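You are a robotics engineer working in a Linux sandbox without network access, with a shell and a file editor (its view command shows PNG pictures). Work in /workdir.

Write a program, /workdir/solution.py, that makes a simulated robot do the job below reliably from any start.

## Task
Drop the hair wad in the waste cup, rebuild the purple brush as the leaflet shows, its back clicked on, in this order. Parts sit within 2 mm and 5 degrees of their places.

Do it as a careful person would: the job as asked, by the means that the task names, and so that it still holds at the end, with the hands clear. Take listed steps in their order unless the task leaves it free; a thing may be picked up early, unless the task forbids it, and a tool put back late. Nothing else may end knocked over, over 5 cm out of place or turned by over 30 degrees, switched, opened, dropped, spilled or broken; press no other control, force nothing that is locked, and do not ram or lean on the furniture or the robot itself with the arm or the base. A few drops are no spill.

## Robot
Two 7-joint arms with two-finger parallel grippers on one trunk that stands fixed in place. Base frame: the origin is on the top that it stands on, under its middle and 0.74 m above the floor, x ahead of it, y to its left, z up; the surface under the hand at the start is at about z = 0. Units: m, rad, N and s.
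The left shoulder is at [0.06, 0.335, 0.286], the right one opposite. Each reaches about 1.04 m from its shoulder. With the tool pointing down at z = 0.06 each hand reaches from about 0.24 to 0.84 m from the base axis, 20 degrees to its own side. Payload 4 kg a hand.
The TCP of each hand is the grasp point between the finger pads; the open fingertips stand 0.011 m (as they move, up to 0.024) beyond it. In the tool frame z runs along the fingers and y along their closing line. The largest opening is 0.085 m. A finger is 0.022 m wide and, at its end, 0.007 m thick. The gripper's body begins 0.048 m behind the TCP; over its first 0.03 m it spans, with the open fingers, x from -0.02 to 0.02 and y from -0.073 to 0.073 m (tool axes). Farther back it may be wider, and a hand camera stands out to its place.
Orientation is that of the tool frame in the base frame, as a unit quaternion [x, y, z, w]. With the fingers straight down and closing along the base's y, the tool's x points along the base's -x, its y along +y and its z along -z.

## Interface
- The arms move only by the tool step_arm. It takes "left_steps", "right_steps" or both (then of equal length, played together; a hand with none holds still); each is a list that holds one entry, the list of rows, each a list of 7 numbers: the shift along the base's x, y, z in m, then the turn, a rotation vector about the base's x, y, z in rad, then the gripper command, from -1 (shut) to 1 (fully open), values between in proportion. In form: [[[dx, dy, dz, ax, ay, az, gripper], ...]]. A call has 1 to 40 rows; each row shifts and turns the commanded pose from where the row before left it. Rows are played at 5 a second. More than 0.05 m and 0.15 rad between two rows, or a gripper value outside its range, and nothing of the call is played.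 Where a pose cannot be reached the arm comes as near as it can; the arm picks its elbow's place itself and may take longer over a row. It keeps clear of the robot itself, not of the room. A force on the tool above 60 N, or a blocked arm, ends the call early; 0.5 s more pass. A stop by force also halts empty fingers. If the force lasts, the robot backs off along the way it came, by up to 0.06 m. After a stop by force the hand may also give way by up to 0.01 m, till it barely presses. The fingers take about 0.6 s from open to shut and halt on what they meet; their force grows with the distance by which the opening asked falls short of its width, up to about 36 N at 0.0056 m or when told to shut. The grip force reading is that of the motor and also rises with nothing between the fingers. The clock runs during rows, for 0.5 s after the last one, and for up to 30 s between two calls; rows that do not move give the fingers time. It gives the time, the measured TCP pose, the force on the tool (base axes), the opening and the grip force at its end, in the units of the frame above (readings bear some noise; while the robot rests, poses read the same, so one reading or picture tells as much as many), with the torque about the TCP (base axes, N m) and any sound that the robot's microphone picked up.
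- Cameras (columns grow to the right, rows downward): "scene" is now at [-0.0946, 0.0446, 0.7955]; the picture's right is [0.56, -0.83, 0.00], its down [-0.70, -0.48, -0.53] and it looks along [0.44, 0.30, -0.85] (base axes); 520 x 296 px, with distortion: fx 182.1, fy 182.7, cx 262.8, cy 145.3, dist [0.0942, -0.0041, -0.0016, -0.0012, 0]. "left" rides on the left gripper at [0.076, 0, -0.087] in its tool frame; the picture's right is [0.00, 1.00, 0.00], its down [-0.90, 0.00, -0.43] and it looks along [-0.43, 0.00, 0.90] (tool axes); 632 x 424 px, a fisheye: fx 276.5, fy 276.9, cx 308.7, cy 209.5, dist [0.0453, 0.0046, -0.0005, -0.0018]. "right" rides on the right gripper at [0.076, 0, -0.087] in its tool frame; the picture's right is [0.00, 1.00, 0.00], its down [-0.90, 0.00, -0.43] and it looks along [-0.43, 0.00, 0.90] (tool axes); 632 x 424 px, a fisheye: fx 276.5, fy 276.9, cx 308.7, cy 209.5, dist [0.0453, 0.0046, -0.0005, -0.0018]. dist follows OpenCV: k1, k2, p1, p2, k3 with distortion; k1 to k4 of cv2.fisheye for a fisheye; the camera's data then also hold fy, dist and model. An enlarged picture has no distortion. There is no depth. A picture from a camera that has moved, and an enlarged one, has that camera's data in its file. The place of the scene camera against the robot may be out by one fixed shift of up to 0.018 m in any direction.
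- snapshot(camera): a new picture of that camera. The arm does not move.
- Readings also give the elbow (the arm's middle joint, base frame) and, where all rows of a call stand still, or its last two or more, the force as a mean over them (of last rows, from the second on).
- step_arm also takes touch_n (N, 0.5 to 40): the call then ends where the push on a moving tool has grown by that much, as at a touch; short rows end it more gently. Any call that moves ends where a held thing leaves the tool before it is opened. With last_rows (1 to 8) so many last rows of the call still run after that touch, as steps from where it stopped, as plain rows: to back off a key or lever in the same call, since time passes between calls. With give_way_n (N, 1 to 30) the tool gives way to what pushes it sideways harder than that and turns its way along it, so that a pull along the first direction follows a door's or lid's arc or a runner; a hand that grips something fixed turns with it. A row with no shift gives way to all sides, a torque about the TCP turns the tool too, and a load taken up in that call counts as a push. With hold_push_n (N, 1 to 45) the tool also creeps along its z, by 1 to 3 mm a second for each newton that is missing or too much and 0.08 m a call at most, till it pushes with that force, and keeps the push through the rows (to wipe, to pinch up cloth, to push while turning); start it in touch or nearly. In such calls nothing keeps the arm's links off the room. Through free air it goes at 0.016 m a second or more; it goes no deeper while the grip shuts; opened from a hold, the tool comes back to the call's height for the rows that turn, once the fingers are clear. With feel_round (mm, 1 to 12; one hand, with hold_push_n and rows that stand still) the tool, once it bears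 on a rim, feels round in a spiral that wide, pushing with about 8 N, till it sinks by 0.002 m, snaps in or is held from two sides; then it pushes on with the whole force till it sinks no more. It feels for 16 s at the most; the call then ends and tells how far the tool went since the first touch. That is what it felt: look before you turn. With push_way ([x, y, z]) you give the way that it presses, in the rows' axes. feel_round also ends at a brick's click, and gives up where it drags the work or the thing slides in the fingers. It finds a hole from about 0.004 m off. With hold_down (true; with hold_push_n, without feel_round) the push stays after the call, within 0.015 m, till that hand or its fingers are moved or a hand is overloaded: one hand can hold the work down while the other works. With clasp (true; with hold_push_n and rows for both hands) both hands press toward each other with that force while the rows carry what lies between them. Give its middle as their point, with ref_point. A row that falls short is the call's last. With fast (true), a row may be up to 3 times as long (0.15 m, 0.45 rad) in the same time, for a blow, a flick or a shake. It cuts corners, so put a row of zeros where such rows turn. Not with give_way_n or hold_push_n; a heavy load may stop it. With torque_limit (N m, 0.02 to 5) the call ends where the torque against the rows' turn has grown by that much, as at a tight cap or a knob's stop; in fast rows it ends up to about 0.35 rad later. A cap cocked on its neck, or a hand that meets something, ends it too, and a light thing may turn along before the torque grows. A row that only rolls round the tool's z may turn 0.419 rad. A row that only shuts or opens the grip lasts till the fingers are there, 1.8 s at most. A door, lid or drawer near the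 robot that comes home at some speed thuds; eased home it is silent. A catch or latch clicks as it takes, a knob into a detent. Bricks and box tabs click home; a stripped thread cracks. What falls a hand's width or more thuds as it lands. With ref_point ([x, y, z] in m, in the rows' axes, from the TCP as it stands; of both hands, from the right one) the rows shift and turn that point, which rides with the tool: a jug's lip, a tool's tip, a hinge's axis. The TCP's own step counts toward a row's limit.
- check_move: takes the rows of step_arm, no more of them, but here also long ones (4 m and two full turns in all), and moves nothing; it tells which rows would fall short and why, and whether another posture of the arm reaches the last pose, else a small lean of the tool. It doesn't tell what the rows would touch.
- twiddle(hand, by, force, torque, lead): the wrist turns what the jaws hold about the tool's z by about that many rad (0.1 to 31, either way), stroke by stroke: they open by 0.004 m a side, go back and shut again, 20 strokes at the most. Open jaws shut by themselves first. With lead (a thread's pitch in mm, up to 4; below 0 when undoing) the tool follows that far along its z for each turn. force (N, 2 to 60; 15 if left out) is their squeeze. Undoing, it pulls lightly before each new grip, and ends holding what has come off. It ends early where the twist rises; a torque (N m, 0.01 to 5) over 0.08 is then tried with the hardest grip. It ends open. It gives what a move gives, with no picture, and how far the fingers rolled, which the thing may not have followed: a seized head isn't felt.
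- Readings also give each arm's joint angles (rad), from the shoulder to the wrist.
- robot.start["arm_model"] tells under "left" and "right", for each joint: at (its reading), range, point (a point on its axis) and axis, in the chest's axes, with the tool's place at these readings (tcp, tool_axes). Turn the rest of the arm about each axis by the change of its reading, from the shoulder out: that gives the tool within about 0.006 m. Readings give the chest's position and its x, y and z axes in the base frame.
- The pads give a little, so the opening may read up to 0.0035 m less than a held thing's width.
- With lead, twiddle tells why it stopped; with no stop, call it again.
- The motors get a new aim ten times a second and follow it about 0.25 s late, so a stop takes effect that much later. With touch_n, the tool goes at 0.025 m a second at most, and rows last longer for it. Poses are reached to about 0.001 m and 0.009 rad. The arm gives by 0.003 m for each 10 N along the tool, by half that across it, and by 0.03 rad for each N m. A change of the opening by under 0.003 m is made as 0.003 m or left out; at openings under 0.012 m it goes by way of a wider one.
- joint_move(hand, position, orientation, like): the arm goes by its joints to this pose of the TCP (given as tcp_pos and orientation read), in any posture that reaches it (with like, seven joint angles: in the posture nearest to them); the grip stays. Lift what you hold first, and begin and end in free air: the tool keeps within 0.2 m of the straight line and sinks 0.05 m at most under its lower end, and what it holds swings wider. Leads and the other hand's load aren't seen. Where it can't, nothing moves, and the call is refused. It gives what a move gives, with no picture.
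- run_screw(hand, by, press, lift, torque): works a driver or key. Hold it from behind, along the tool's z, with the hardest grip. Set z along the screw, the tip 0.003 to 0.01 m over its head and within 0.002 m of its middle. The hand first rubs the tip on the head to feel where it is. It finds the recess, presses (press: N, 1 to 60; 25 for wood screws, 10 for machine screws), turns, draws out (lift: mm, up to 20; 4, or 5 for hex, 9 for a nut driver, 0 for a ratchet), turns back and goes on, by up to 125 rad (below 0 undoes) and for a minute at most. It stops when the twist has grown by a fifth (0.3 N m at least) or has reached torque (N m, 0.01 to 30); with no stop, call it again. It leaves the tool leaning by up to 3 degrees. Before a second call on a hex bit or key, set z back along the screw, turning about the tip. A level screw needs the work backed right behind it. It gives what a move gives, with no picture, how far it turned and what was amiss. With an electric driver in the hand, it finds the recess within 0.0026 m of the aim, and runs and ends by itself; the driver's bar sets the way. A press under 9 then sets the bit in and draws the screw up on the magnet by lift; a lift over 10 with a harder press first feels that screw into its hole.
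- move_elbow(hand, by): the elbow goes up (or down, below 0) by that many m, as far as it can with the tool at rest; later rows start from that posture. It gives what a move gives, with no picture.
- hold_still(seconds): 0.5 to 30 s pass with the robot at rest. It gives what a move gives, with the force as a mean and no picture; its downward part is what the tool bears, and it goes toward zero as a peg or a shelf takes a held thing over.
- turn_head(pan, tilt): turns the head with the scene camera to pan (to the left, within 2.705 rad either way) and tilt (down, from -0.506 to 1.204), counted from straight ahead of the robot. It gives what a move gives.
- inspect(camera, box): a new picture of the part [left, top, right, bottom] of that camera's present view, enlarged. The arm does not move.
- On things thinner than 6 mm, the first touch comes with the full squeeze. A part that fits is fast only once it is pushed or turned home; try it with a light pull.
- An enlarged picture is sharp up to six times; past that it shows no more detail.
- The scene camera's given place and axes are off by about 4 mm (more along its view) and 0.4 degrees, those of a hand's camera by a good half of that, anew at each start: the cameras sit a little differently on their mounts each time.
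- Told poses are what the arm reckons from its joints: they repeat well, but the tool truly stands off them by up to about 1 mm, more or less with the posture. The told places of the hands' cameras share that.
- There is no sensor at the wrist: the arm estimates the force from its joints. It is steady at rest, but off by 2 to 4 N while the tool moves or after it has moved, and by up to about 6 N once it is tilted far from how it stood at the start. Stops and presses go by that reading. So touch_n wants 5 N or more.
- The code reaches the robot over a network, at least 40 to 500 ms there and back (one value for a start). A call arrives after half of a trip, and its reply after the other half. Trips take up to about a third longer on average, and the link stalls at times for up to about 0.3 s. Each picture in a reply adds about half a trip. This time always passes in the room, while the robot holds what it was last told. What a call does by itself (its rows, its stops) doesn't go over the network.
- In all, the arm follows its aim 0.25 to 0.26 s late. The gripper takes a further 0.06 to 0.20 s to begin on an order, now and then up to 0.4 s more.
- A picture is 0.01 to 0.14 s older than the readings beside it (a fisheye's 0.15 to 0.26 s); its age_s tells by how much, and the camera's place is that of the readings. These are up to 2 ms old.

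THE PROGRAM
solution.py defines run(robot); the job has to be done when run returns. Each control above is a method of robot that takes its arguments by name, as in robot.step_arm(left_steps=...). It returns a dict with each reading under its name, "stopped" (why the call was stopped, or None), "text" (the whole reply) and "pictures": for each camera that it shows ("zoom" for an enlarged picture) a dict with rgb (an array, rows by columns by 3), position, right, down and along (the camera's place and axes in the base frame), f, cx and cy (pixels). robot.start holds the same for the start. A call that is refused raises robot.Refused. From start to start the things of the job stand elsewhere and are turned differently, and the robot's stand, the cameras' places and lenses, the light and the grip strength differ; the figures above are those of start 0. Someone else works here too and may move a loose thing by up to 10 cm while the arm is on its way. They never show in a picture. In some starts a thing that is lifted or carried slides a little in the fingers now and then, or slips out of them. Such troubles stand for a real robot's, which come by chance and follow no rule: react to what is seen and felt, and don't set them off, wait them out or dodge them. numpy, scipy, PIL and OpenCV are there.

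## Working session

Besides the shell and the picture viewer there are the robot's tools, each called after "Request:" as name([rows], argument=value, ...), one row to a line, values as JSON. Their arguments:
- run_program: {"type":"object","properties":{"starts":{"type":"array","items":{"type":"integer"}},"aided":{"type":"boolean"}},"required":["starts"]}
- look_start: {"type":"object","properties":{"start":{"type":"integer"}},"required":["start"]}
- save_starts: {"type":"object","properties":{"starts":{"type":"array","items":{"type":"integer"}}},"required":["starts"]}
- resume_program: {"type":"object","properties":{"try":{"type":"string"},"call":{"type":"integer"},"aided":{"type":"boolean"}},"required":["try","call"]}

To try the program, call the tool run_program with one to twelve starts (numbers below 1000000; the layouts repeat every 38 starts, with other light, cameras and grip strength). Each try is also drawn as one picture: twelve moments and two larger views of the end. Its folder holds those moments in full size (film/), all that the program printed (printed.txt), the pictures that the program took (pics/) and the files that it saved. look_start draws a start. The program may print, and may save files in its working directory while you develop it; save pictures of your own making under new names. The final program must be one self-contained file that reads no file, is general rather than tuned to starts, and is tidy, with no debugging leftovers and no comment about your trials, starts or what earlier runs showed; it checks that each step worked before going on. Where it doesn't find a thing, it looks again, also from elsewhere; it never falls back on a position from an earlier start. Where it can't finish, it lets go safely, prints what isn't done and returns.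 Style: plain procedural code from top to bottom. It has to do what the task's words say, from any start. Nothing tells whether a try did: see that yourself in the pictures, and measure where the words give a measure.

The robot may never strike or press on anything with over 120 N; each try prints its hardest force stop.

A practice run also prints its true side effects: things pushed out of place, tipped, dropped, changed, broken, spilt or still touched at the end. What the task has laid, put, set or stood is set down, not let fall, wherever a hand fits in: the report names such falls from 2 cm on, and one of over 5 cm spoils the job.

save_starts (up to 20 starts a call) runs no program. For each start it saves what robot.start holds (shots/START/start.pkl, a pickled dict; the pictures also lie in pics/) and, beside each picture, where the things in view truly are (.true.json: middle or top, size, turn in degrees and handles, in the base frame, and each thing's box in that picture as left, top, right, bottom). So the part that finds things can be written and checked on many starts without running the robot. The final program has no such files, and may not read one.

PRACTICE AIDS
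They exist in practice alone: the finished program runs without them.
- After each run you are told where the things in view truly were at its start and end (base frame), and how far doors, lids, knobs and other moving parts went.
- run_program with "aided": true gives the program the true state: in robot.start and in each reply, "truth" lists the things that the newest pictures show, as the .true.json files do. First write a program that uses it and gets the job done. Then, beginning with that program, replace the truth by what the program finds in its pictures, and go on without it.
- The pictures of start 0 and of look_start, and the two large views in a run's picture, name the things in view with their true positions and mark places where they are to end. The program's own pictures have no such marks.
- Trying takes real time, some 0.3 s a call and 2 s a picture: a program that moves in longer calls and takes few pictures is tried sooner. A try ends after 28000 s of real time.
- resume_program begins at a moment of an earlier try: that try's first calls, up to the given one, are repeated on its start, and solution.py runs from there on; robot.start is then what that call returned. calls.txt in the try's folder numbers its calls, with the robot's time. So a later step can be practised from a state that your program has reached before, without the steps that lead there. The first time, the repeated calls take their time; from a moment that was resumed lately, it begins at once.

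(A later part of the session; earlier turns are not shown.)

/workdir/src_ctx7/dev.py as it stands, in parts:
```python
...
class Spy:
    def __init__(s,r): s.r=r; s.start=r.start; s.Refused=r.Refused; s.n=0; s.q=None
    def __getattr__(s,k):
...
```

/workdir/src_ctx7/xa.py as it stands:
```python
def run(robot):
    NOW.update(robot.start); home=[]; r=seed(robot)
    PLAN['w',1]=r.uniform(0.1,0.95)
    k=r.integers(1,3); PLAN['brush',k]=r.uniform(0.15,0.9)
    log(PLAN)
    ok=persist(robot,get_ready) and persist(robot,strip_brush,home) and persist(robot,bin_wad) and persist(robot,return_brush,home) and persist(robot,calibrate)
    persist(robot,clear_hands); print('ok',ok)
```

Request:
run_program(starts=[0,2,4,10,12,16,22,25], aided=true)

```text
start 0: the program crashed; ended at 3 s after 1 calls; force stops 0; side effects: none; picture: runs/033_start0/film.png
truly, at the start (base frame, m): hair wad middle [0.373, 0.615, 0.051], turned 0.0 degrees; waste cup top [0.33, 0.723, 0.016], turned -90.0 degrees; red brush cushion middle [0.198, 0.26, 0.02], turned 165.0 degrees; pin row middle [0.352, 0.505, 0.027], turned 0.0 degrees; pin row middle [0.352, 0.463, 0.027], turned 0.0 degrees; pin row middle [0.352, 0.421, 0.027], turned 0.0 degrees; pin row middle [0.352, 0.379, 0.027], turned 0.0 degrees; pin row middle [0.352, 0.337, 0.027], turned 0.0 degrees; pin row middle [0.352, 0.295, 0.027], turned 0.0 degrees; pin row middle [0.352, 0.253, 0.027], turned 0.0 degrees; pin row middle [0.352, 0.211, 0.027], turned 0.0 degrees; pin row middle [0.352, 0.169, 0.027], turned 0.0 degrees; pin row middle [0.352, 0.127, 0.027], turned 0.0 degrees; purple brush back middle [0.211, 0.145, 0.019], turned -118.0 degrees; hairbrush middle [0.3, 0.615, 0.029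], turned 0.0 degrees; brush leaflet middle [0.578, 0.422, 0.133], turned -91.0 degrees
truly, at the end (base frame, m): hair wad middle [0.373, 0.615, 0.051], turned 0.0 degrees; waste cup top [0.33, 0.723, 0.016], turned -90.0 degrees; red brush cushion middle [0.198, 0.26, 0.02], turned 165.0 degrees; pin row middle [0.352, 0.505, 0.027], turned 0.0 degrees; pin row middle [0.352, 0.463, 0.027], turned 0.0 degrees; pin row middle [0.352, 0.421, 0.027], turned 0.0 degrees; pin row middle [0.352, 0.379, 0.027], turned 0.0 degrees; pin row middle [0.352, 0.337, 0.027], turned 0.0 degrees; pin row middle [0.352, 0.295, 0.027], turned 0.0 degrees; pin row middle [0.352, 0.253, 0.027], turned 0.0 degrees; pin row middle [0.352, 0.211, 0.027], turned 0.0 degrees; pin row middle [0.352, 0.169, 0.027], turned 0.0 degrees; pin row middle [0.352, 0.127, 0.027], turned 0.0 degrees; purple brush back middle [0.211, 0.145, 0.019], turned -118.0 degrees; yellow t-shirt middle [0.153, -0.135, 0.035], its own corners (two of the hem, then the upper outer ends) [[0.073, -0.129, 0.002], [0.152, -0.109, 0.001], [0.171, -0.233, 0.001], [0.093, -0.062, 0.003]], the middle of its top edge [0.246, -0.187, 0.002], 18% lying open; hairbrush middle [0.3, 0.615, 0.029], turned 0.0 degrees
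Traceback (most recent call last):
  File "solution.py", line 1617, in run
    try: _run(SPY)
         ~~~~^^^^^
  File "solution.py", line 1538, in run
    ok=persist(robot,get_ready) and persist(robot,strip_brush,home) and persist(robot,bin_wad) and persist(robot,return_brush,home) and persist(robot,calibrate)
       ~~~~~~~^^^^^^^^^^^^^^^^^
  File "solution.py", line 1479, in persist
    step(robot, *arguments)
    ~~~~^^^^^^^^^^^^^^^^^^^
  File "solution.py", line 1579, in g
    try: r=f(*a,**k)
           ~^^^^^^^^
  File "solution.py", line 1463, in get_ready
    unfold(robot, "right", (REST["right"], leaning(0)))
    ~~~~~~^^^^^^^^^^^^^^^^^^^^^^^^^^^^^^^^^^^^^^^^^^^^^
  File "solution.py", line 241, in unfold
    play(robot, hand, [np.r_[down / 8, 0, 0, 0]] * 8)
    ~~~~^^^^^^^^^^^^^^^^^^^^^^^^^^^^^^^^^^^^^^^^^^^^^
  File "solution.py", line 214, in play
    reply = robot.step_arm(**steps(hand, rows[first:first + 40]), **options)
  File "solution.py", line 1565, in g
    if k=='step_arm': s.h=(getattr(s,'h',[])+[(s.n,r['left_tcp_pos'][2],r['left_gripper_width'],r['right_tcp_pos'][2],r['right_gripper_width'],bool(r['stopped']))])[-5:]
                           ~~~~~~~~~~~~~~~~~^~~~~~~~~~~~~~~~~~~~~~~~~~~~~~~~~~~~~~~~~~~~~~~~~~~~~~~~~~~~~~~~~~~~~~~~~~~~~~~~~~~~~~~~~~~~~~~~~~~~~~~~~~~~~~~~~~~~~~~
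TypeError: unsupported operand type(s) for +: 'function' and 'list'

start 2: the program crashed; ended at 2 s after 1 calls; force stops 0; side effects: none; picture: runs/033_start2/film.png
truly, at the start (base frame, m): hair wad middle [0.423, 0.665, 0.051], turned 0.0 degrees; waste cup top [0.38, 0.773, 0.016], turned -90.0 degrees; red brush cushion middle [0.389, 0.09, 0.014], turned 91.0 degrees; pin row middle [0.402, 0.555, 0.027], turned 0.0 degrees; pin row middle [0.402, 0.513, 0.027], turned 0.0 degrees; pin row middle [0.402, 0.471, 0.027], turned 0.0 degrees; pin row middle [0.402, 0.429, 0.027], turned 0.0 degrees; pin row middle [0.402, 0.387, 0.027], turned 0.0 degrees; pin row middle [0.402, 0.345, 0.027], turned 0.0 degrees; pin row middle [0.402, 0.303, 0.027], turned 0.0 degrees; pin row middle [0.402, 0.261, 0.027], turned 0.0 degrees; pin row middle [0.402, 0.219, 0.027], turned 0.0 degrees; pin row middle [0.402, 0.177, 0.027], turned 0.0 degrees; purple brush back middle [0.275, 0.144, 0.019], turned -92.0 degrees; brush leaflet middle [0.598, 0.564, 0.133], turned -87.0 degrees; purple brush handle middle [0.295, 0.455, 0.043], turned -90.0 degrees
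truly, at the end (base frame, m): hair wad middle [0.423, 0.665, 0.051], turned 0.0 degrees; waste cup top [0.38, 0.773, 0.016], turned -90.0 degrees; red brush cushion middle [0.389, 0.09, 0.014], turned 91.0 degrees; pin row middle [0.402, 0.555, 0.027], turned 0.0 degrees; pin row middle [0.402, 0.513, 0.027], turned 0.0 degrees; pin row middle [0.402, 0.471, 0.027], turned 0.0 degrees; pin row middle [0.402, 0.429, 0.027], turned 0.0 degrees; pin row middle [0.402, 0.387, 0.027], turned 0.0 degrees; pin row middle [0.402, 0.345, 0.027], turned 0.0 degrees; pin row middle [0.402, 0.303, 0.027], turned 0.0 degrees; pin row middle [0.402, 0.261, 0.027], turned 0.0 degrees; pin row middle [0.402, 0.219, 0.027], turned 0.0 degrees; pin row middle [0.402, 0.177, 0.027], turned 0.0 degrees; purple brush back middle [0.275, 0.144, 0.019], turned -92.0 degrees; yellow t-shirt middle [0.203, -0.085, 0.035], its own corners (two of the hem, then the upper outer ends) [[0.123, -0.079, 0.002], [0.202, -0.059, 0.001], [0.221, -0.183, 0.001], [0.143, -0.012, 0.003]], the middle of its top edge [0.296, -0.137, 0.002], 18% lying open; brush leaflet middle [0.598, 0.564, 0.133], turned -87.0 degrees
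Traceback (most recent call last):
  File "solution.py", line 1617, in run
    try: _run(SPY)
         ~~~~^^^^^
  File "solution.py", line 1538, in run
    ok=persist(robot,get_ready) and persist(robot,strip_brush,home) and persist(robot,bin_wad) and persist(robot,return_brush,home) and persist(robot,calibrate)
       ~~~~~~~^^^^^^^^^^^^^^^^^
  File "solution.py", line 1479, in persist
    step(robot, *arguments)
    ~~~~^^^^^^^^^^^^^^^^^^^
  File "solution.py", line 1579, in g
    try: r=f(*a,**k)
           ~^^^^^^^^
  File "solution.py", line 1463, in get_ready
    unfold(robot, "right", (REST["right"], leaning(0)))
    ~~~~~~^^^^^^^^^^^^^^^^^^^^^^^^^^^^^^^^^^^^^^^^^^^^^
  File "solution.py", line 241, in unfold
    play(robot, hand, [np.r_[down / 8, 0, 0, 0]] * 8)
    ~~~~^^^^^^^^^^^^^^^^^^^^^^^^^^^^^^^^^^^^^^^^^^^^^
  File "solution.py", line 214, in play
    reply = robot.step_arm(**steps(hand, rows[first:first + 40]), **options)
  File "solution.py", line 1565, in g
    if k=='step_arm': s.h=(getattr(s,'h',[])+[(s.n,r['left_tcp_pos'][2],r['left_gripper_width'],r['right_tcp_pos'][2],r['right_gripper_width'],bool(r['stopped']))])[-5:]
                           ~~~~~~~~~~~~~~~~~^~~~~~~~~~~~~~~~~~~~~~~~~~~~~~~~~~~~~~~~~~~~~~~~~~~~~~~~~~~~~~~~~~~~~~~~~~~~~~~~~~~~~~~~~~~~~~~~~~~~~~~~~~~~~~~~~~~~~~~
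TypeError: unsupported operand type(s) for +: 'function' and 'list'

start 4: the program crashed; ended at 2 s after 1 calls; force stops 0; side effects: none; picture: runs/033_start4/film.png
truly, at the start (base frame, m): hair wad middle [0.373, 0.615, 0.051], turned 0.0 degrees; waste cup top [0.33, 0.723, 0.016], turned -90.0 degrees; red brush cushion middle [0.178, 0.258, 0.02], turned 28.0 degrees; pin row middle [0.352, 0.505, 0.027], turned 0.0 degrees; pin row middle [0.352, 0.463, 0.027], turned 0.0 degrees; pin row middle [0.352, 0.421, 0.027], turned 0.0 degrees; pin row middle [0.352, 0.379, 0.027], turned 0.0 degrees; pin row middle [0.352, 0.337, 0.027], turned 0.0 degrees; pin row middle [0.352, 0.295, 0.027], turned 0.0 degrees; pin row middle [0.352, 0.253, 0.027], turned 0.0 degrees; pin row middle [0.352, 0.211, 0.027], turned 0.0 degrees; pin row middle [0.352, 0.169, 0.027], turned 0.0 degrees; pin row middle [0.352, 0.127, 0.027], turned 0.0 degrees; purple brush back middle [0.153, 0.129, 0.015], turned 159.0 degrees; brush leaflet middle [0.583, 0.478, 0.133], turned -89.0 degrees; waste cup middle [0.33, 0.723, 0.042], turned -90.0 degrees
truly, at the end (base frame, m): hair wad middle [0.373, 0.615, 0.051], turned 0.0 degrees; waste cup top [0.33, 0.723, 0.016], turned -90.0 degrees; red brush cushion middle [0.178, 0.258, 0.02], turned 28.0 degrees; pin row middle [0.352, 0.505, 0.027], turned 0.0 degrees; pin row middle [0.352, 0.463, 0.027], turned 0.0 degrees; pin row middle [0.352, 0.421, 0.027], turned 0.0 degrees; pin row middle [0.352, 0.379, 0.027], turned 0.0 degrees; pin row middle [0.352, 0.337, 0.027], turned 0.0 degrees; pin row middle [0.352, 0.295, 0.027], turned 0.0 degrees; pin row middle [0.352, 0.253, 0.027], turned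 0.0 degrees; pin row middle [0.352, 0.211, 0.027], turned 0.0 degrees; pin row middle [0.352, 0.169, 0.027], turned 0.0 degrees; pin row middle [0.352, 0.127, 0.027], turned 0.0 degrees; purple brush back middle [0.153, 0.129, 0.015], turned 159.0 degrees; brush leaflet middle [0.583, 0.478, 0.133], turned -89.0 degrees; waste cup middle [0.33, 0.723, 0.042], turned -90.0 degrees
Traceback (most recent call last):
  File "solution.py", line 1617, in run
    try: _run(SPY)
         ~~~~^^^^^
  File "solution.py", line 1538, in run
    ok=persist(robot,get_ready) and persist(robot,strip_brush,home) and persist(robot,bin_wad) and persist(robot,return_brush,home) and persist(robot,calibrate)
       ~~~~~~~^^^^^^^^^^^^^^^^^
  File "solution.py", line 1479, in persist
    step(robot, *arguments)
    ~~~~^^^^^^^^^^^^^^^^^^^
  File "solution.py", line 1579, in g
    try: r=f(*a,**k)
           ~^^^^^^^^
  File "solution.py", line 1463, in get_ready
    unfold(robot, "right", (REST["right"], leaning(0)))
    ~~~~~~^^^^^^^^^^^^^^^^^^^^^^^^^^^^^^^^^^^^^^^^^^^^^
  File "solution.py", line 241, in unfold
    play(robot, hand, [np.r_[down / 8, 0, 0, 0]] * 8)
    ~~~~^^^^^^^^^^^^^^^^^^^^^^^^^^^^^^^^^^^^^^^^^^^^^
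  File "solution.py", line 214, in play
    reply = robot.step_arm(**steps(hand, rows[first:first + 40]), **options)
  File "solution.py", line 1565, in g
    if k=='step_arm': s.h=(getattr(s,'h',[])+[(s.n,r['left_tcp_pos'][2],r['left_gripper_width'],r['right_tcp_pos'][2],r['right_gripper_width'],bool(r['stopped']))])[-5:]
                           ~~~~~~~~~~~~~~~~~^~~~~~~~~~~~~~~~~~~~~~~~~~~~~~~~~~~~~~~~~~~~~~~~~~~~~~~~~~~~~~~~~~~~~~~~~~~~~~~~~~~~~~~~~~~~~~~~~~~~~~~~~~~~~~~~~~~~~~~
TypeError: unsupported operand type(s) for +: 'function' and 'list'

start 10: the program crashed; ended at 2 s after 1 calls; force stops 0; side effects: none; picture: runs/033_start10/film.png
truly, at the start (base frame, m): hair wad middle [0.423, 0.615, 0.051], turned 0.0 degrees; waste cup top [0.38, 0.723, 0.016], turned -90.0 degrees; red brush cushion middle [0.224, 0.217, 0.018], turned 100.0 degrees; pin row middle [0.402, 0.505, 0.027], turned 0.0 degrees; pin row middle [0.402, 0.463, 0.027], turned 0.0 degrees; pin row middle [0.402, 0.421, 0.027], turned 0.0 degrees; pin row middle [0.402, 0.379, 0.027], turned 0.0 degrees; pin row middle [0.402, 0.337, 0.027], turned 0.0 degrees; pin row middle [0.402, 0.295, 0.027], turned 0.0 degrees; pin row middle [0.402, 0.253, 0.027], turned 0.0 degrees; pin row middle [0.402, 0.211, 0.027], turned 0.0 degrees; pin row middle [0.402, 0.169, 0.027], turned 0.0 degrees; pin row middle [0.402, 0.127, 0.027], turned 0.0 degrees; purple brush back middle [0.255, 0.1, 0.019], turned 140.0 degrees; purple brush handle middle [0.295, 0.405, 0.043], turned -90.0 degrees; brush board middle [0.35, 0.425, 0.023], turned -90.0 degrees
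truly, at the end (base frame, m): hair wad middle [0.423, 0.615, 0.051], turned 0.0 degrees; waste cup top [0.38, 0.723, 0.016], turned -90.0 degrees; red brush cushion middle [0.224, 0.217, 0.018], turned 100.0 degrees; pin row middle [0.402, 0.505, 0.027], turned 0.0 degrees; pin row middle [0.402, 0.463, 0.027], turned 0.0 degrees; pin row middle [0.402, 0.421, 0.027], turned 0.0 degrees; pin row middle [0.402, 0.379, 0.027], turned 0.0 degrees; pin row middle [0.402, 0.337, 0.027], turned 0.0 degrees; pin row middle [0.402, 0.295, 0.027], turned 0.0 degrees; pin row middle [0.402, 0.253, 0.027], turned 0.0 degrees; pin row middle [0.402, 0.211, 0.027], turned 0.0 degrees; pin row middle [0.402, 0.169, 0.027], turned 0.0 degrees; pin row middle [0.402, 0.127, 0.027], turned 0.0 degrees; purple brush back middle [0.255, 0.1, 0.019], turned 140.0 degrees; purple brush handle middle [0.295, 0.405, 0.043], turned -90.0 degrees; yellow t-shirt middle [0.203, -0.135, 0.035], its own corners (two of the hem, then the upper outer ends) [[0.123, -0.129, 0.002], [0.202, -0.109, 0.001], [0.221, -0.233, 0.001], [0.143, -0.062, 0.003]], the middle of its top edge [0.296, -0.187, 0.002], 18% lying open
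Traceback (most recent call last):
  File "solution.py", line 1617, in run
    try: _run(SPY)
         ~~~~^^^^^
  File "solution.py", line 1538, in run
    ok=persist(robot,get_ready) and persist(robot,strip_brush,home) and persist(robot,bin_wad) and persist(robot,return_brush,home) and persist(robot,calibrate)
       ~~~~~~~^^^^^^^^^^^^^^^^^
  File "solution.py", line 1479, in persist
    step(robot, *arguments)
    ~~~~^^^^^^^^^^^^^^^^^^^
  File "solution.py", line 1579, in g
    try: r=f(*a,**k)
           ~^^^^^^^^
  File "solution.py", line 1463, in get_ready
    unfold(robot, "right", (REST["right"], leaning(0)))
    ~~~~~~^^^^^^^^^^^^^^^^^^^^^^^^^^^^^^^^^^^^^^^^^^^^^
  File "solution.py", line 241, in unfold
    play(robot, hand, [np.r_[down / 8, 0, 0, 0]] * 8)
    ~~~~^^^^^^^^^^^^^^^^^^^^^^^^^^^^^^^^^^^^^^^^^^^^^
  File "solution.py", line 214, in play
    reply = robot.step_arm(**steps(hand, rows[first:first + 40]), **options)
  File "solution.py", line 1565, in g
    if k=='step_arm': s.h=(getattr(s,'h',[])+[(s.n,r['left_tcp_pos'][2],r['left_gripper_width'],r['right_tcp_pos'][2],r['right_gripper_width'],bool(r['stopped']))])[-5:]
                           ~~~~~~~~~~~~~~~~~^~~~~~~~~~~~~~~~~~~~~~~~~~~~~~~~~~~~~~~~~~~~~~~~~~~~~~~~~~~~~~~~~~~~~~~~~~~~~~~~~~~~~~~~~~~~~~~~~~~~~~~~~~~~~~~~~~~~~~~
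TypeError: unsupported operand type(s) for +: 'function' and 'list'

start 12: the program crashed; ended at 3 s after 1 calls; force stops 0; side effects: none; picture: runs/033_start12/film.png
truly, at the start (base frame, m): hair wad middle [0.373, 0.615, 0.051], turned 0.0 degrees; waste cup top [0.33, 0.723, 0.016], turned -90.0 degrees; red brush cushion middle [0.249, 0.259, 0.02], turned 79.0 degrees; pin row middle [0.352, 0.505, 0.027], turned 0.0 degrees; pin row middle [0.352, 0.463, 0.027], turned 0.0 degrees; pin row middle [0.352, 0.421, 0.027], turned 0.0 degrees; pin row middle [0.352, 0.379, 0.027], turned 0.0 degrees; pin row middle [0.352, 0.337, 0.027], turned 0.0 degrees; pin row middle [0.352, 0.295, 0.027], turned 0.0 degrees; pin row middle [0.352, 0.253, 0.027], turned 0.0 degrees; pin row middle [0.352, 0.211, 0.027], turned 0.0 degrees; pin row middle [0.352, 0.169, 0.027], turned 0.0 degrees; pin row middle [0.352, 0.127, 0.027], turned 0.0 degrees; purple brush back middle [0.207, 0.1, 0.019], turned -51.0 degrees; purple brush handle middle [0.245, 0.405, 0.043], turned -90.0 degrees; brush board middle [0.3, 0.425, 0.023], turned -90.0 degrees
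truly, at the end (base frame, m): hair wad middle [0.373, 0.615, 0.051], turned 0.0 degrees; waste cup top [0.33, 0.723, 0.016], turned -90.0 degrees; red brush cushion middle [0.249, 0.259, 0.02], turned 79.0 degrees; pin row middle [0.352, 0.505, 0.027], turned 0.0 degrees; pin row middle [0.352, 0.463, 0.027], turned 0.0 degrees; pin row middle [0.352, 0.421, 0.027], turned 0.0 degrees; pin row middle [0.352, 0.379, 0.027], turned 0.0 degrees; pin row middle [0.352, 0.337, 0.027], turned 0.0 degrees; pin row middle [0.352, 0.295, 0.027], turned 0.0 degrees; pin row middle [0.352, 0.253, 0.027], turned 0.0 degrees; pin row middle [0.352, 0.211, 0.027], turned 0.0 degrees; pin row middle [0.352, 0.169, 0.027], turned 0.0 degrees; pin row middle [0.352, 0.127, 0.027], turned 0.0 degrees; purple brush back middle [0.207, 0.1, 0.019], turned -51.0 degrees; yellow t-shirt middle [0.153, -0.135, 0.035], its own corners (two of the hem, then the upper outer ends) [[0.073, -0.129, 0.002], [0.152, -0.109, 0.001], [0.171, -0.233, 0.001], [0.093, -0.062, 0.003]], the middle of its top edge [0.246, -0.187, 0.002], 18% lying open; purple brush handle middle [0.245, 0.405, 0.043], turned -90.0 degrees
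Traceback (most recent call last):
  File "solution.py", line 1617, in run
    try: _run(SPY)
         ~~~~^^^^^
  File "solution.py", line 1538, in run
    ok=persist(robot,get_ready) and persist(robot,strip_brush,home) and persist(robot,bin_wad) and persist(robot,return_brush,home) and persist(robot,calibrate)
       ~~~~~~~^^^^^^^^^^^^^^^^^
  File "solution.py", line 1479, in persist
    step(robot, *arguments)
    ~~~~^^^^^^^^^^^^^^^^^^^
  File "solution.py", line 1579, in g
    try: r=f(*a,**k)
           ~^^^^^^^^
  File "solution.py", line 1463, in get_ready
    unfold(robot, "right", (REST["right"], leaning(0)))
    ~~~~~~^^^^^^^^^^^^^^^^^^^^^^^^^^^^^^^^^^^^^^^^^^^^^
  File "solution.py", line 241, in unfold
    play(robot, hand, [np.r_[down / 8, 0, 0, 0]] * 8)
    ~~~~^^^^^^^^^^^^^^^^^^^^^^^^^^^^^^^^^^^^^^^^^^^^^
  File "solution.py", line 214, in play
    reply = robot.step_arm(**steps(hand, rows[first:first + 40]), **options)
  File "solution.py", line 1565, in g
    if k=='step_arm': s.h=(getattr(s,'h',[])+[(s.n,r['left_tcp_pos'][2],r['left_gripper_width'],r['right_tcp_pos'][2],r['right_gripper_width'],bool(r['stopped']))])[-5:]
                           ~~~~~~~~~~~~~~~~~^~~~~~~~~~~~~~~~~~~~~~~~~~~~~~~~~~~~~~~~~~~~~~~~~~~~~~~~~~~~~~~~~~~~~~~~~~~~~~~~~~~~~~~~~~~~~~~~~~~~~~~~~~~~~~~~~~~~~~~
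TypeError: unsupported operand type(s) for +: 'function' and 'list'

start 16: the program crashed; ended at 2 s after 1 calls; force stops 0; side effects: none; picture: runs/033_start16/film.png
truly, at the start (base frame, m): hair wad middle [0.373, 0.615, 0.051], turned 0.0 degrees; waste cup top [0.33, 0.723, 0.016], turned -90.0 degrees; red brush cushion middle [0.309, 0.076, 0.02], turned -14.0 degrees; pin row middle [0.352, 0.505, 0.027], turned 0.0 degrees; pin row middle [0.352, 0.463, 0.027], turned 0.0 degrees; pin row middle [0.352, 0.421, 0.027], turned 0.0 degrees; pin row middle [0.352, 0.379, 0.027], turned 0.0 degrees; pin row middle [0.352, 0.337, 0.027], turned 0.0 degrees; pin row middle [0.352, 0.295, 0.027], turned 0.0 degrees; pin row middle [0.352, 0.253, 0.027], turned 0.0 degrees; pin row middle [0.352, 0.211, 0.027], turned 0.0 degrees; pin row middle [0.352, 0.169, 0.027], turned 0.0 degrees; pin row middle [0.352, 0.127, 0.027], turned 0.0 degrees; purple brush back middle [0.184, 0.074, 0.015], turned -118.0 degrees; brush leaflet middle [0.591, 0.437, 0.133], turned -88.0 degrees; brush board middle [0.3, 0.425, 0.023], turned -90.0 degrees
truly, at the end (base frame, m): hair wad middle [0.373, 0.615, 0.051], turned 0.0 degrees; waste cup top [0.33, 0.723, 0.016], turned -90.0 degrees; red brush cushion middle [0.309, 0.076, 0.02], turned -14.0 degrees; pin row middle [0.352, 0.505, 0.027], turned 0.0 degrees; pin row middle [0.352, 0.463, 0.027], turned 0.0 degrees; pin row middle [0.352, 0.421, 0.027], turned 0.0 degrees; pin row middle [0.352, 0.379, 0.027], turned 0.0 degrees; pin row middle [0.352, 0.337, 0.027], turned 0.0 degrees; pin row middle [0.352, 0.295, 0.027], turned 0.0 degrees; pin row middle [0.352, 0.253, 0.027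], turned 0.0 degrees; pin row middle [0.352, 0.211, 0.027], turned 0.0 degrees; pin row middle [0.352, 0.169, 0.027], turned 0.0 degrees; pin row middle [0.352, 0.127, 0.027], turned 0.0 degrees; purple brush back middle [0.184, 0.074, 0.015], turned -118.0 degrees; brush leaflet middle [0.591, 0.437, 0.133], turned -88.0 degrees; brush board middle [0.3, 0.425, 0.023], turned -90.0 degrees
Traceback (most recent call last):
  File "solution.py", line 1617, in run
    try: _run(SPY)
         ~~~~^^^^^
  File "solution.py", line 1538, in run
    ok=persist(robot,get_ready) and persist(robot,strip_brush,home) and persist(robot,bin_wad) and persist(robot,return_brush,home) and persist(robot,calibrate)
       ~~~~~~~^^^^^^^^^^^^^^^^^
  File "solution.py", line 1479, in persist
    step(robot, *arguments)
    ~~~~^^^^^^^^^^^^^^^^^^^
  File "solution.py", line 1579, in g
    try: r=f(*a,**k)
           ~^^^^^^^^
  File "solution.py", line 1463, in get_ready
    unfold(robot, "right", (REST["right"], leaning(0)))
    ~~~~~~^^^^^^^^^^^^^^^^^^^^^^^^^^^^^^^^^^^^^^^^^^^^^
  File "solution.py", line 241, in unfold
    play(robot, hand, [np.r_[down / 8, 0, 0, 0]] * 8)
    ~~~~^^^^^^^^^^^^^^^^^^^^^^^^^^^^^^^^^^^^^^^^^^^^^
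  File "solution.py", line 214, in play
    reply = robot.step_arm(**steps(hand, rows[first:first + 40]), **options)
  File "solution.py", line 1565, in g
    if k=='step_arm': s.h=(getattr(s,'h',[])+[(s.n,r['left_tcp_pos'][2],r['left_gripper_width'],r['right_tcp_pos'][2],r['right_gripper_width'],bool(r['stopped']))])[-5:]
                           ~~~~~~~~~~~~~~~~~^~~~~~~~~~~~~~~~~~~~~~~~~~~~~~~~~~~~~~~~~~~~~~~~~~~~~~~~~~~~~~~~~~~~~~~~~~~~~~~~~~~~~~~~~~~~~~~~~~~~~~~~~~~~~~~~~~~~~~~
TypeError: unsupported operand type(s) for +: 'function' and 'list'

start 22: the program crashed; ended at 2 s after 1 calls; force stops 0; side effects: none; picture: runs/033_start22/film.png
truly, at the start (base frame, m): hair wad middle [0.446, 0.564, 0.051], turned 11.0 degrees; waste cup top [0.38, 0.673, 0.016], turned -90.0 degrees; red brush cushion middle [0.302, 0.148, 0.02], turned -103.0 degrees; pin row middle [0.402, 0.455, 0.027], turned 0.0 degrees; pin row middle [0.402, 0.413, 0.027], turned 0.0 degrees; pin row middle [0.402, 0.371, 0.027], turned 0.0 degrees; pin row middle [0.402, 0.329, 0.027], turned 0.0 degrees; pin row middle [0.402, 0.287, 0.027], turned 0.0 degrees; pin row middle [0.402, 0.245, 0.027], turned 0.0 degrees; pin row middle [0.402, 0.203, 0.027], turned 0.0 degrees; pin row middle [0.402, 0.161, 0.027], turned 0.0 degrees; pin row middle [0.402, 0.119, 0.027], turned 0.0 degrees; pin row middle [0.402, 0.077, 0.027], turned 0.0 degrees; purple brush back middle [0.233, 0.029, 0.015], turned -18.0 degrees; hairbrush middle [0.375, 0.55, 0.029], turned 11.0 degrees; purple brush handle middle [0.295, 0.355, 0.043], turned -90.0 degrees
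truly, at the end (base frame, m): hair wad middle [0.446, 0.564, 0.051], turned 11.0 degrees; waste cup top [0.38, 0.673, 0.016], turned -90.0 degrees; red brush cushion middle [0.302, 0.148, 0.02], turned -103.0 degrees; pin row middle [0.402, 0.455, 0.027], turned 0.0 degrees; pin row middle [0.402, 0.413, 0.027], turned 0.0 degrees; pin row middle [0.402, 0.371, 0.027], turned 0.0 degrees; pin row middle [0.402, 0.329, 0.027], turned 0.0 degrees; pin row middle [0.402, 0.287, 0.027], turned 0.0 degrees; pin row middle [0.402, 0.245, 0.027], turned 0.0 degrees; pin row middle [0.402, 0.203, 0.027], turned 0.0 degrees; pin row middle [0.402, 0.161, 0.027], turned 0.0 degrees; pin row middle [0.402, 0.119, 0.027], turned 0.0 degrees; pin row middle [0.402, 0.077, 0.027], turned 0.0 degrees; purple brush back middle [0.233, 0.029, 0.015], turned -18.0 degrees; purple brush handle middle [0.295, 0.355, 0.043], turned -90.0 degrees; yellow t-shirt middle [0.203, -0.185, 0.035], its own corners (two of the hem, then the upper outer ends) [[0.123, -0.179, 0.002], [0.202, -0.159, 0.001], [0.221, -0.283, 0.001], [0.143, -0.112, 0.003]], the middle of its top edge [0.296, -0.237, 0.002], 18% lying open
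Traceback (most recent call last):
  File "solution.py", line 1617, in run
    try: _run(SPY)
         ~~~~^^^^^
  File "solution.py", line 1538, in run
    ok=persist(robot,get_ready) and persist(robot,strip_brush,home) and persist(robot,bin_wad) and persist(robot,return_brush,home) and persist(robot,calibrate)
       ~~~~~~~^^^^^^^^^^^^^^^^^
  File "solution.py", line 1479, in persist
    step(robot, *arguments)
    ~~~~^^^^^^^^^^^^^^^^^^^
  File "solution.py", line 1579, in g
    try: r=f(*a,**k)
           ~^^^^^^^^
  File "solution.py", line 1463, in get_ready
    unfold(robot, "right", (REST["right"], leaning(0)))
    ~~~~~~^^^^^^^^^^^^^^^^^^^^^^^^^^^^^^^^^^^^^^^^^^^^^
  File "solution.py", line 241, in unfold
    play(robot, hand, [np.r_[down / 8, 0, 0, 0]] * 8)
    ~~~~^^^^^^^^^^^^^^^^^^^^^^^^^^^^^^^^^^^^^^^^^^^^^
  File "solution.py", line 214, in play
    reply = robot.step_arm(**steps(hand, rows[first:first + 40]), **options)
  File "solution.py", line 1565, in g
    if k=='step_arm': s.h=(getattr(s,'h',[])+[(s.n,r['left_tcp_pos'][2],r['left_gripper_width'],r['right_tcp_pos'][2],r['right_gripper_width'],bool(r['stopped']))])[-5:]
                           ~~~~~~~~~~~~~~~~~^~~~~~~~~~~~~~~~~~~~~~~~~~~~~~~~~~~~~~~~~~~~~~~~~~~~~~~~~~~~~~~~~~~~~~~~~~~~~~~~~~~~~~~~~~~~~~~~~~~~~~~~~~~~~~~~~~~~~~~
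TypeError: unsupported operand type(s) for +: 'function' and 'list'

start 25: the program crashed; ended at 2 s after 1 calls; force stops 0; side effects: none; picture: runs/033_start25/film.png
truly, at the start (base frame, m): hair wad middle [0.291, 0.578, 0.051], turned 179.0 degrees; waste cup top [0.33, 0.723, 0.016], turned -90.0 degrees; red brush cushion middle [0.164, 0.223, 0.017], turned 23.0 degrees; pin row middle [0.352, 0.505, 0.027], turned 0.0 degrees; pin row middle [0.352, 0.463, 0.027], turned 0.0 degrees; pin row middle [0.352, 0.421, 0.027], turned 0.0 degrees; pin row middle [0.352, 0.379, 0.027], turned 0.0 degrees; pin row middle [0.352, 0.337, 0.027], turned 0.0 degrees; pin row middle [0.352, 0.295, 0.027], turned 0.0 degrees; pin row middle [0.352, 0.253, 0.027], turned 0.0 degrees; pin row middle [0.352, 0.211, 0.027], turned 0.0 degrees; pin row middle [0.352, 0.169, 0.027], turned 0.0 degrees; pin row middle [0.352, 0.127, 0.027], turned 0.0 degrees; purple brush back middle [0.202, 0.126, 0.019], turned -175.0 degrees; hairbrush middle [0.363, 0.576, 0.029], turned 179.0 degrees; waste cup middle [0.33, 0.723, 0.042], turned -90.0 degrees
truly, at the end (base frame, m): hair wad middle [0.291, 0.578, 0.051], turned 179.0 degrees; waste cup top [0.33, 0.723, 0.016], turned -90.0 degrees; red brush cushion middle [0.164, 0.223, 0.017], turned 23.0 degrees; pin row middle [0.352, 0.505, 0.027], turned 0.0 degrees; pin row middle [0.352, 0.463, 0.027], turned 0.0 degrees; pin row middle [0.352, 0.421, 0.027], turned 0.0 degrees; pin row middle [0.352, 0.379, 0.027], turned 0.0 degrees; pin row middle [0.352, 0.337, 0.027], turned 0.0 degrees; pin row middle [0.352, 0.295, 0.027], turned 0.0 degrees; pin row middle [0.352, 0.253, 0.027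], turned 0.0 degrees; pin row middle [0.352, 0.211, 0.027], turned 0.0 degrees; pin row middle [0.352, 0.169, 0.027], turned 0.0 degrees; pin row middle [0.352, 0.127, 0.027], turned 0.0 degrees; purple brush back middle [0.202, 0.126, 0.019], turned -175.0 degrees; yellow t-shirt middle [0.153, -0.135, 0.035], its own corners (two of the hem, then the upper outer ends) [[0.073, -0.129, 0.002], [0.152, -0.109, 0.001], [0.171, -0.233, 0.001], [0.093, -0.061, 0.003]], the middle of its top edge [0.246, -0.187, 0.002], 18% lying open; hairbrush middle [0.363, 0.576, 0.029], turned 179.0 degrees
Traceback (most recent call last):
  File "solution.py", line 1617, in run
    try: _run(SPY)
         ~~~~^^^^^
  File "solution.py", line 1538, in run
    ok=persist(robot,get_ready) and persist(robot,strip_brush,home) and persist(robot,bin_wad) and persist(robot,return_brush,home) and persist(robot,calibrate)
       ~~~~~~~^^^^^^^^^^^^^^^^^
  File "solution.py", line 1479, in persist
    step(robot, *arguments)
    ~~~~^^^^^^^^^^^^^^^^^^^
  File "solution.py", line 1579, in g
    try: r=f(*a,**k)
           ~^^^^^^^^
  File "solution.py", line 1463, in get_ready
    unfold(robot, "right", (REST["right"], leaning(0)))
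    ~~~~~~^^^^^^^^^^^^^^^^^^^^^^^^^^^^^^^^^^^^^^^^^^^^^
  File "solution.py", line 241, in unfold
    play(robot, hand, [np.r_[down / 8, 0, 0, 0]] * 8)
    ~~~~^^^^^^^^^^^^^^^^^^^^^^^^^^^^^^^^^^^^^^^^^^^^^
  File "solution.py", line 214, in play
    reply = robot.step_arm(**steps(hand, rows[first:first + 40]), **options)
  File "solution.py", line 1565, in g
    if k=='step_arm': s.h=(getattr(s,'h',[])+[(s.n,r['left_tcp_pos'][2],r['left_gripper_width'],r['right_tcp_pos'][2],r['right_gripper_width'],bool(r['stopped']))])[-5:]
                           ~~~~~~~~~~~~~~~~~^~~~~~~~~~~~~~~~~~~~~~~~~~~~~~~~~~~~~~~~~~~~~~~~~~~~~~~~~~~~~~~~~~~~~~~~~~~~~~~~~~~~~~~~~~~~~~~~~~~~~~~~~~~~~~~~~~~~~~~
TypeError: unsupported operand type(s) for +: 'function' and 'list'
```

```bash
cd /workdir; sed -i "s/s.n=0; s.q=None/s.n=0; s.q=None; s.h=[]/; s/getattr(s,'h',\[\])/s.h/" src/dev.py; tools/build.sh g_main.py xdrop.py xa.py dev.py; cat tools/mock.py | head -60; rm -rf runs/033_*
```

```text
# smoke test: replays saved pictures, ideal arm
import sys,os,runpy,pickle,numpy as np
sys.path.insert(0,'/workdir/tools')
from scipy.spatial.transform import Rotation as Rot
os.makedirs('/tmp/mock',exist_ok=True); os.chdir('/tmp/mock')
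class R:
    Refused=RuntimeError
    def __init__(s): s.start=pickle.load(open('/workdir/shots/0/start.pkl','rb')); s.d={k:v for k,v in s.start.items() if k!='pictures'}; s.d.update(stopped=None,text='')
    def joint_move(s,hand,position,orientation,like): s.d[hand+'_tcp_pos']=position; s.d[hand+'_orientation']=orientation; return dict(s.d)
    def step_arm(s,**a):
        for h in ('left','right'):
            for r in a.get(h+'_steps',[[]])[0]:
                s.d[h+'_tcp_pos']=np.array(s.d[h+'_tcp_pos'])+r[:3]; s.d[h+'_orientation']=(Rot.from_rotvec(r[3:6])*Rot.from_quat(s.d[h+'_orientation'])).as_quat(); s.d[h+'_gripper_width']=(r[6]+1)*.0425
        return dict(s.d)
    def check_move(s,**a): return dict(stopped=None,text='every row is in reach')
    def snapshot(s,camera): return dict(s.d,pictures=s.start['pictures'])
    def inspect(s,camera,box): return dict(s.d,pictures={'zoom':s.start['pictures'][camera]})
runpy.run_path('/workdir/solution.py')['run'](R())
```

```bash
cd /workdir; timeout 300 python3 tools/mock.py 2>&1 | tail -12
```

```text
get_ready: the views of the frame don't agree
get_ready: the views of the frame don't agree
get_ready: the views of the frame don't agree
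get_ready: the views of the frame don't agree
get_ready: the views of the frame don't agree
get_ready: the views of the frame don't agree
get_ready: the views of the frame don't agree
get_ready: the views of the frame don't agree
ok False
```

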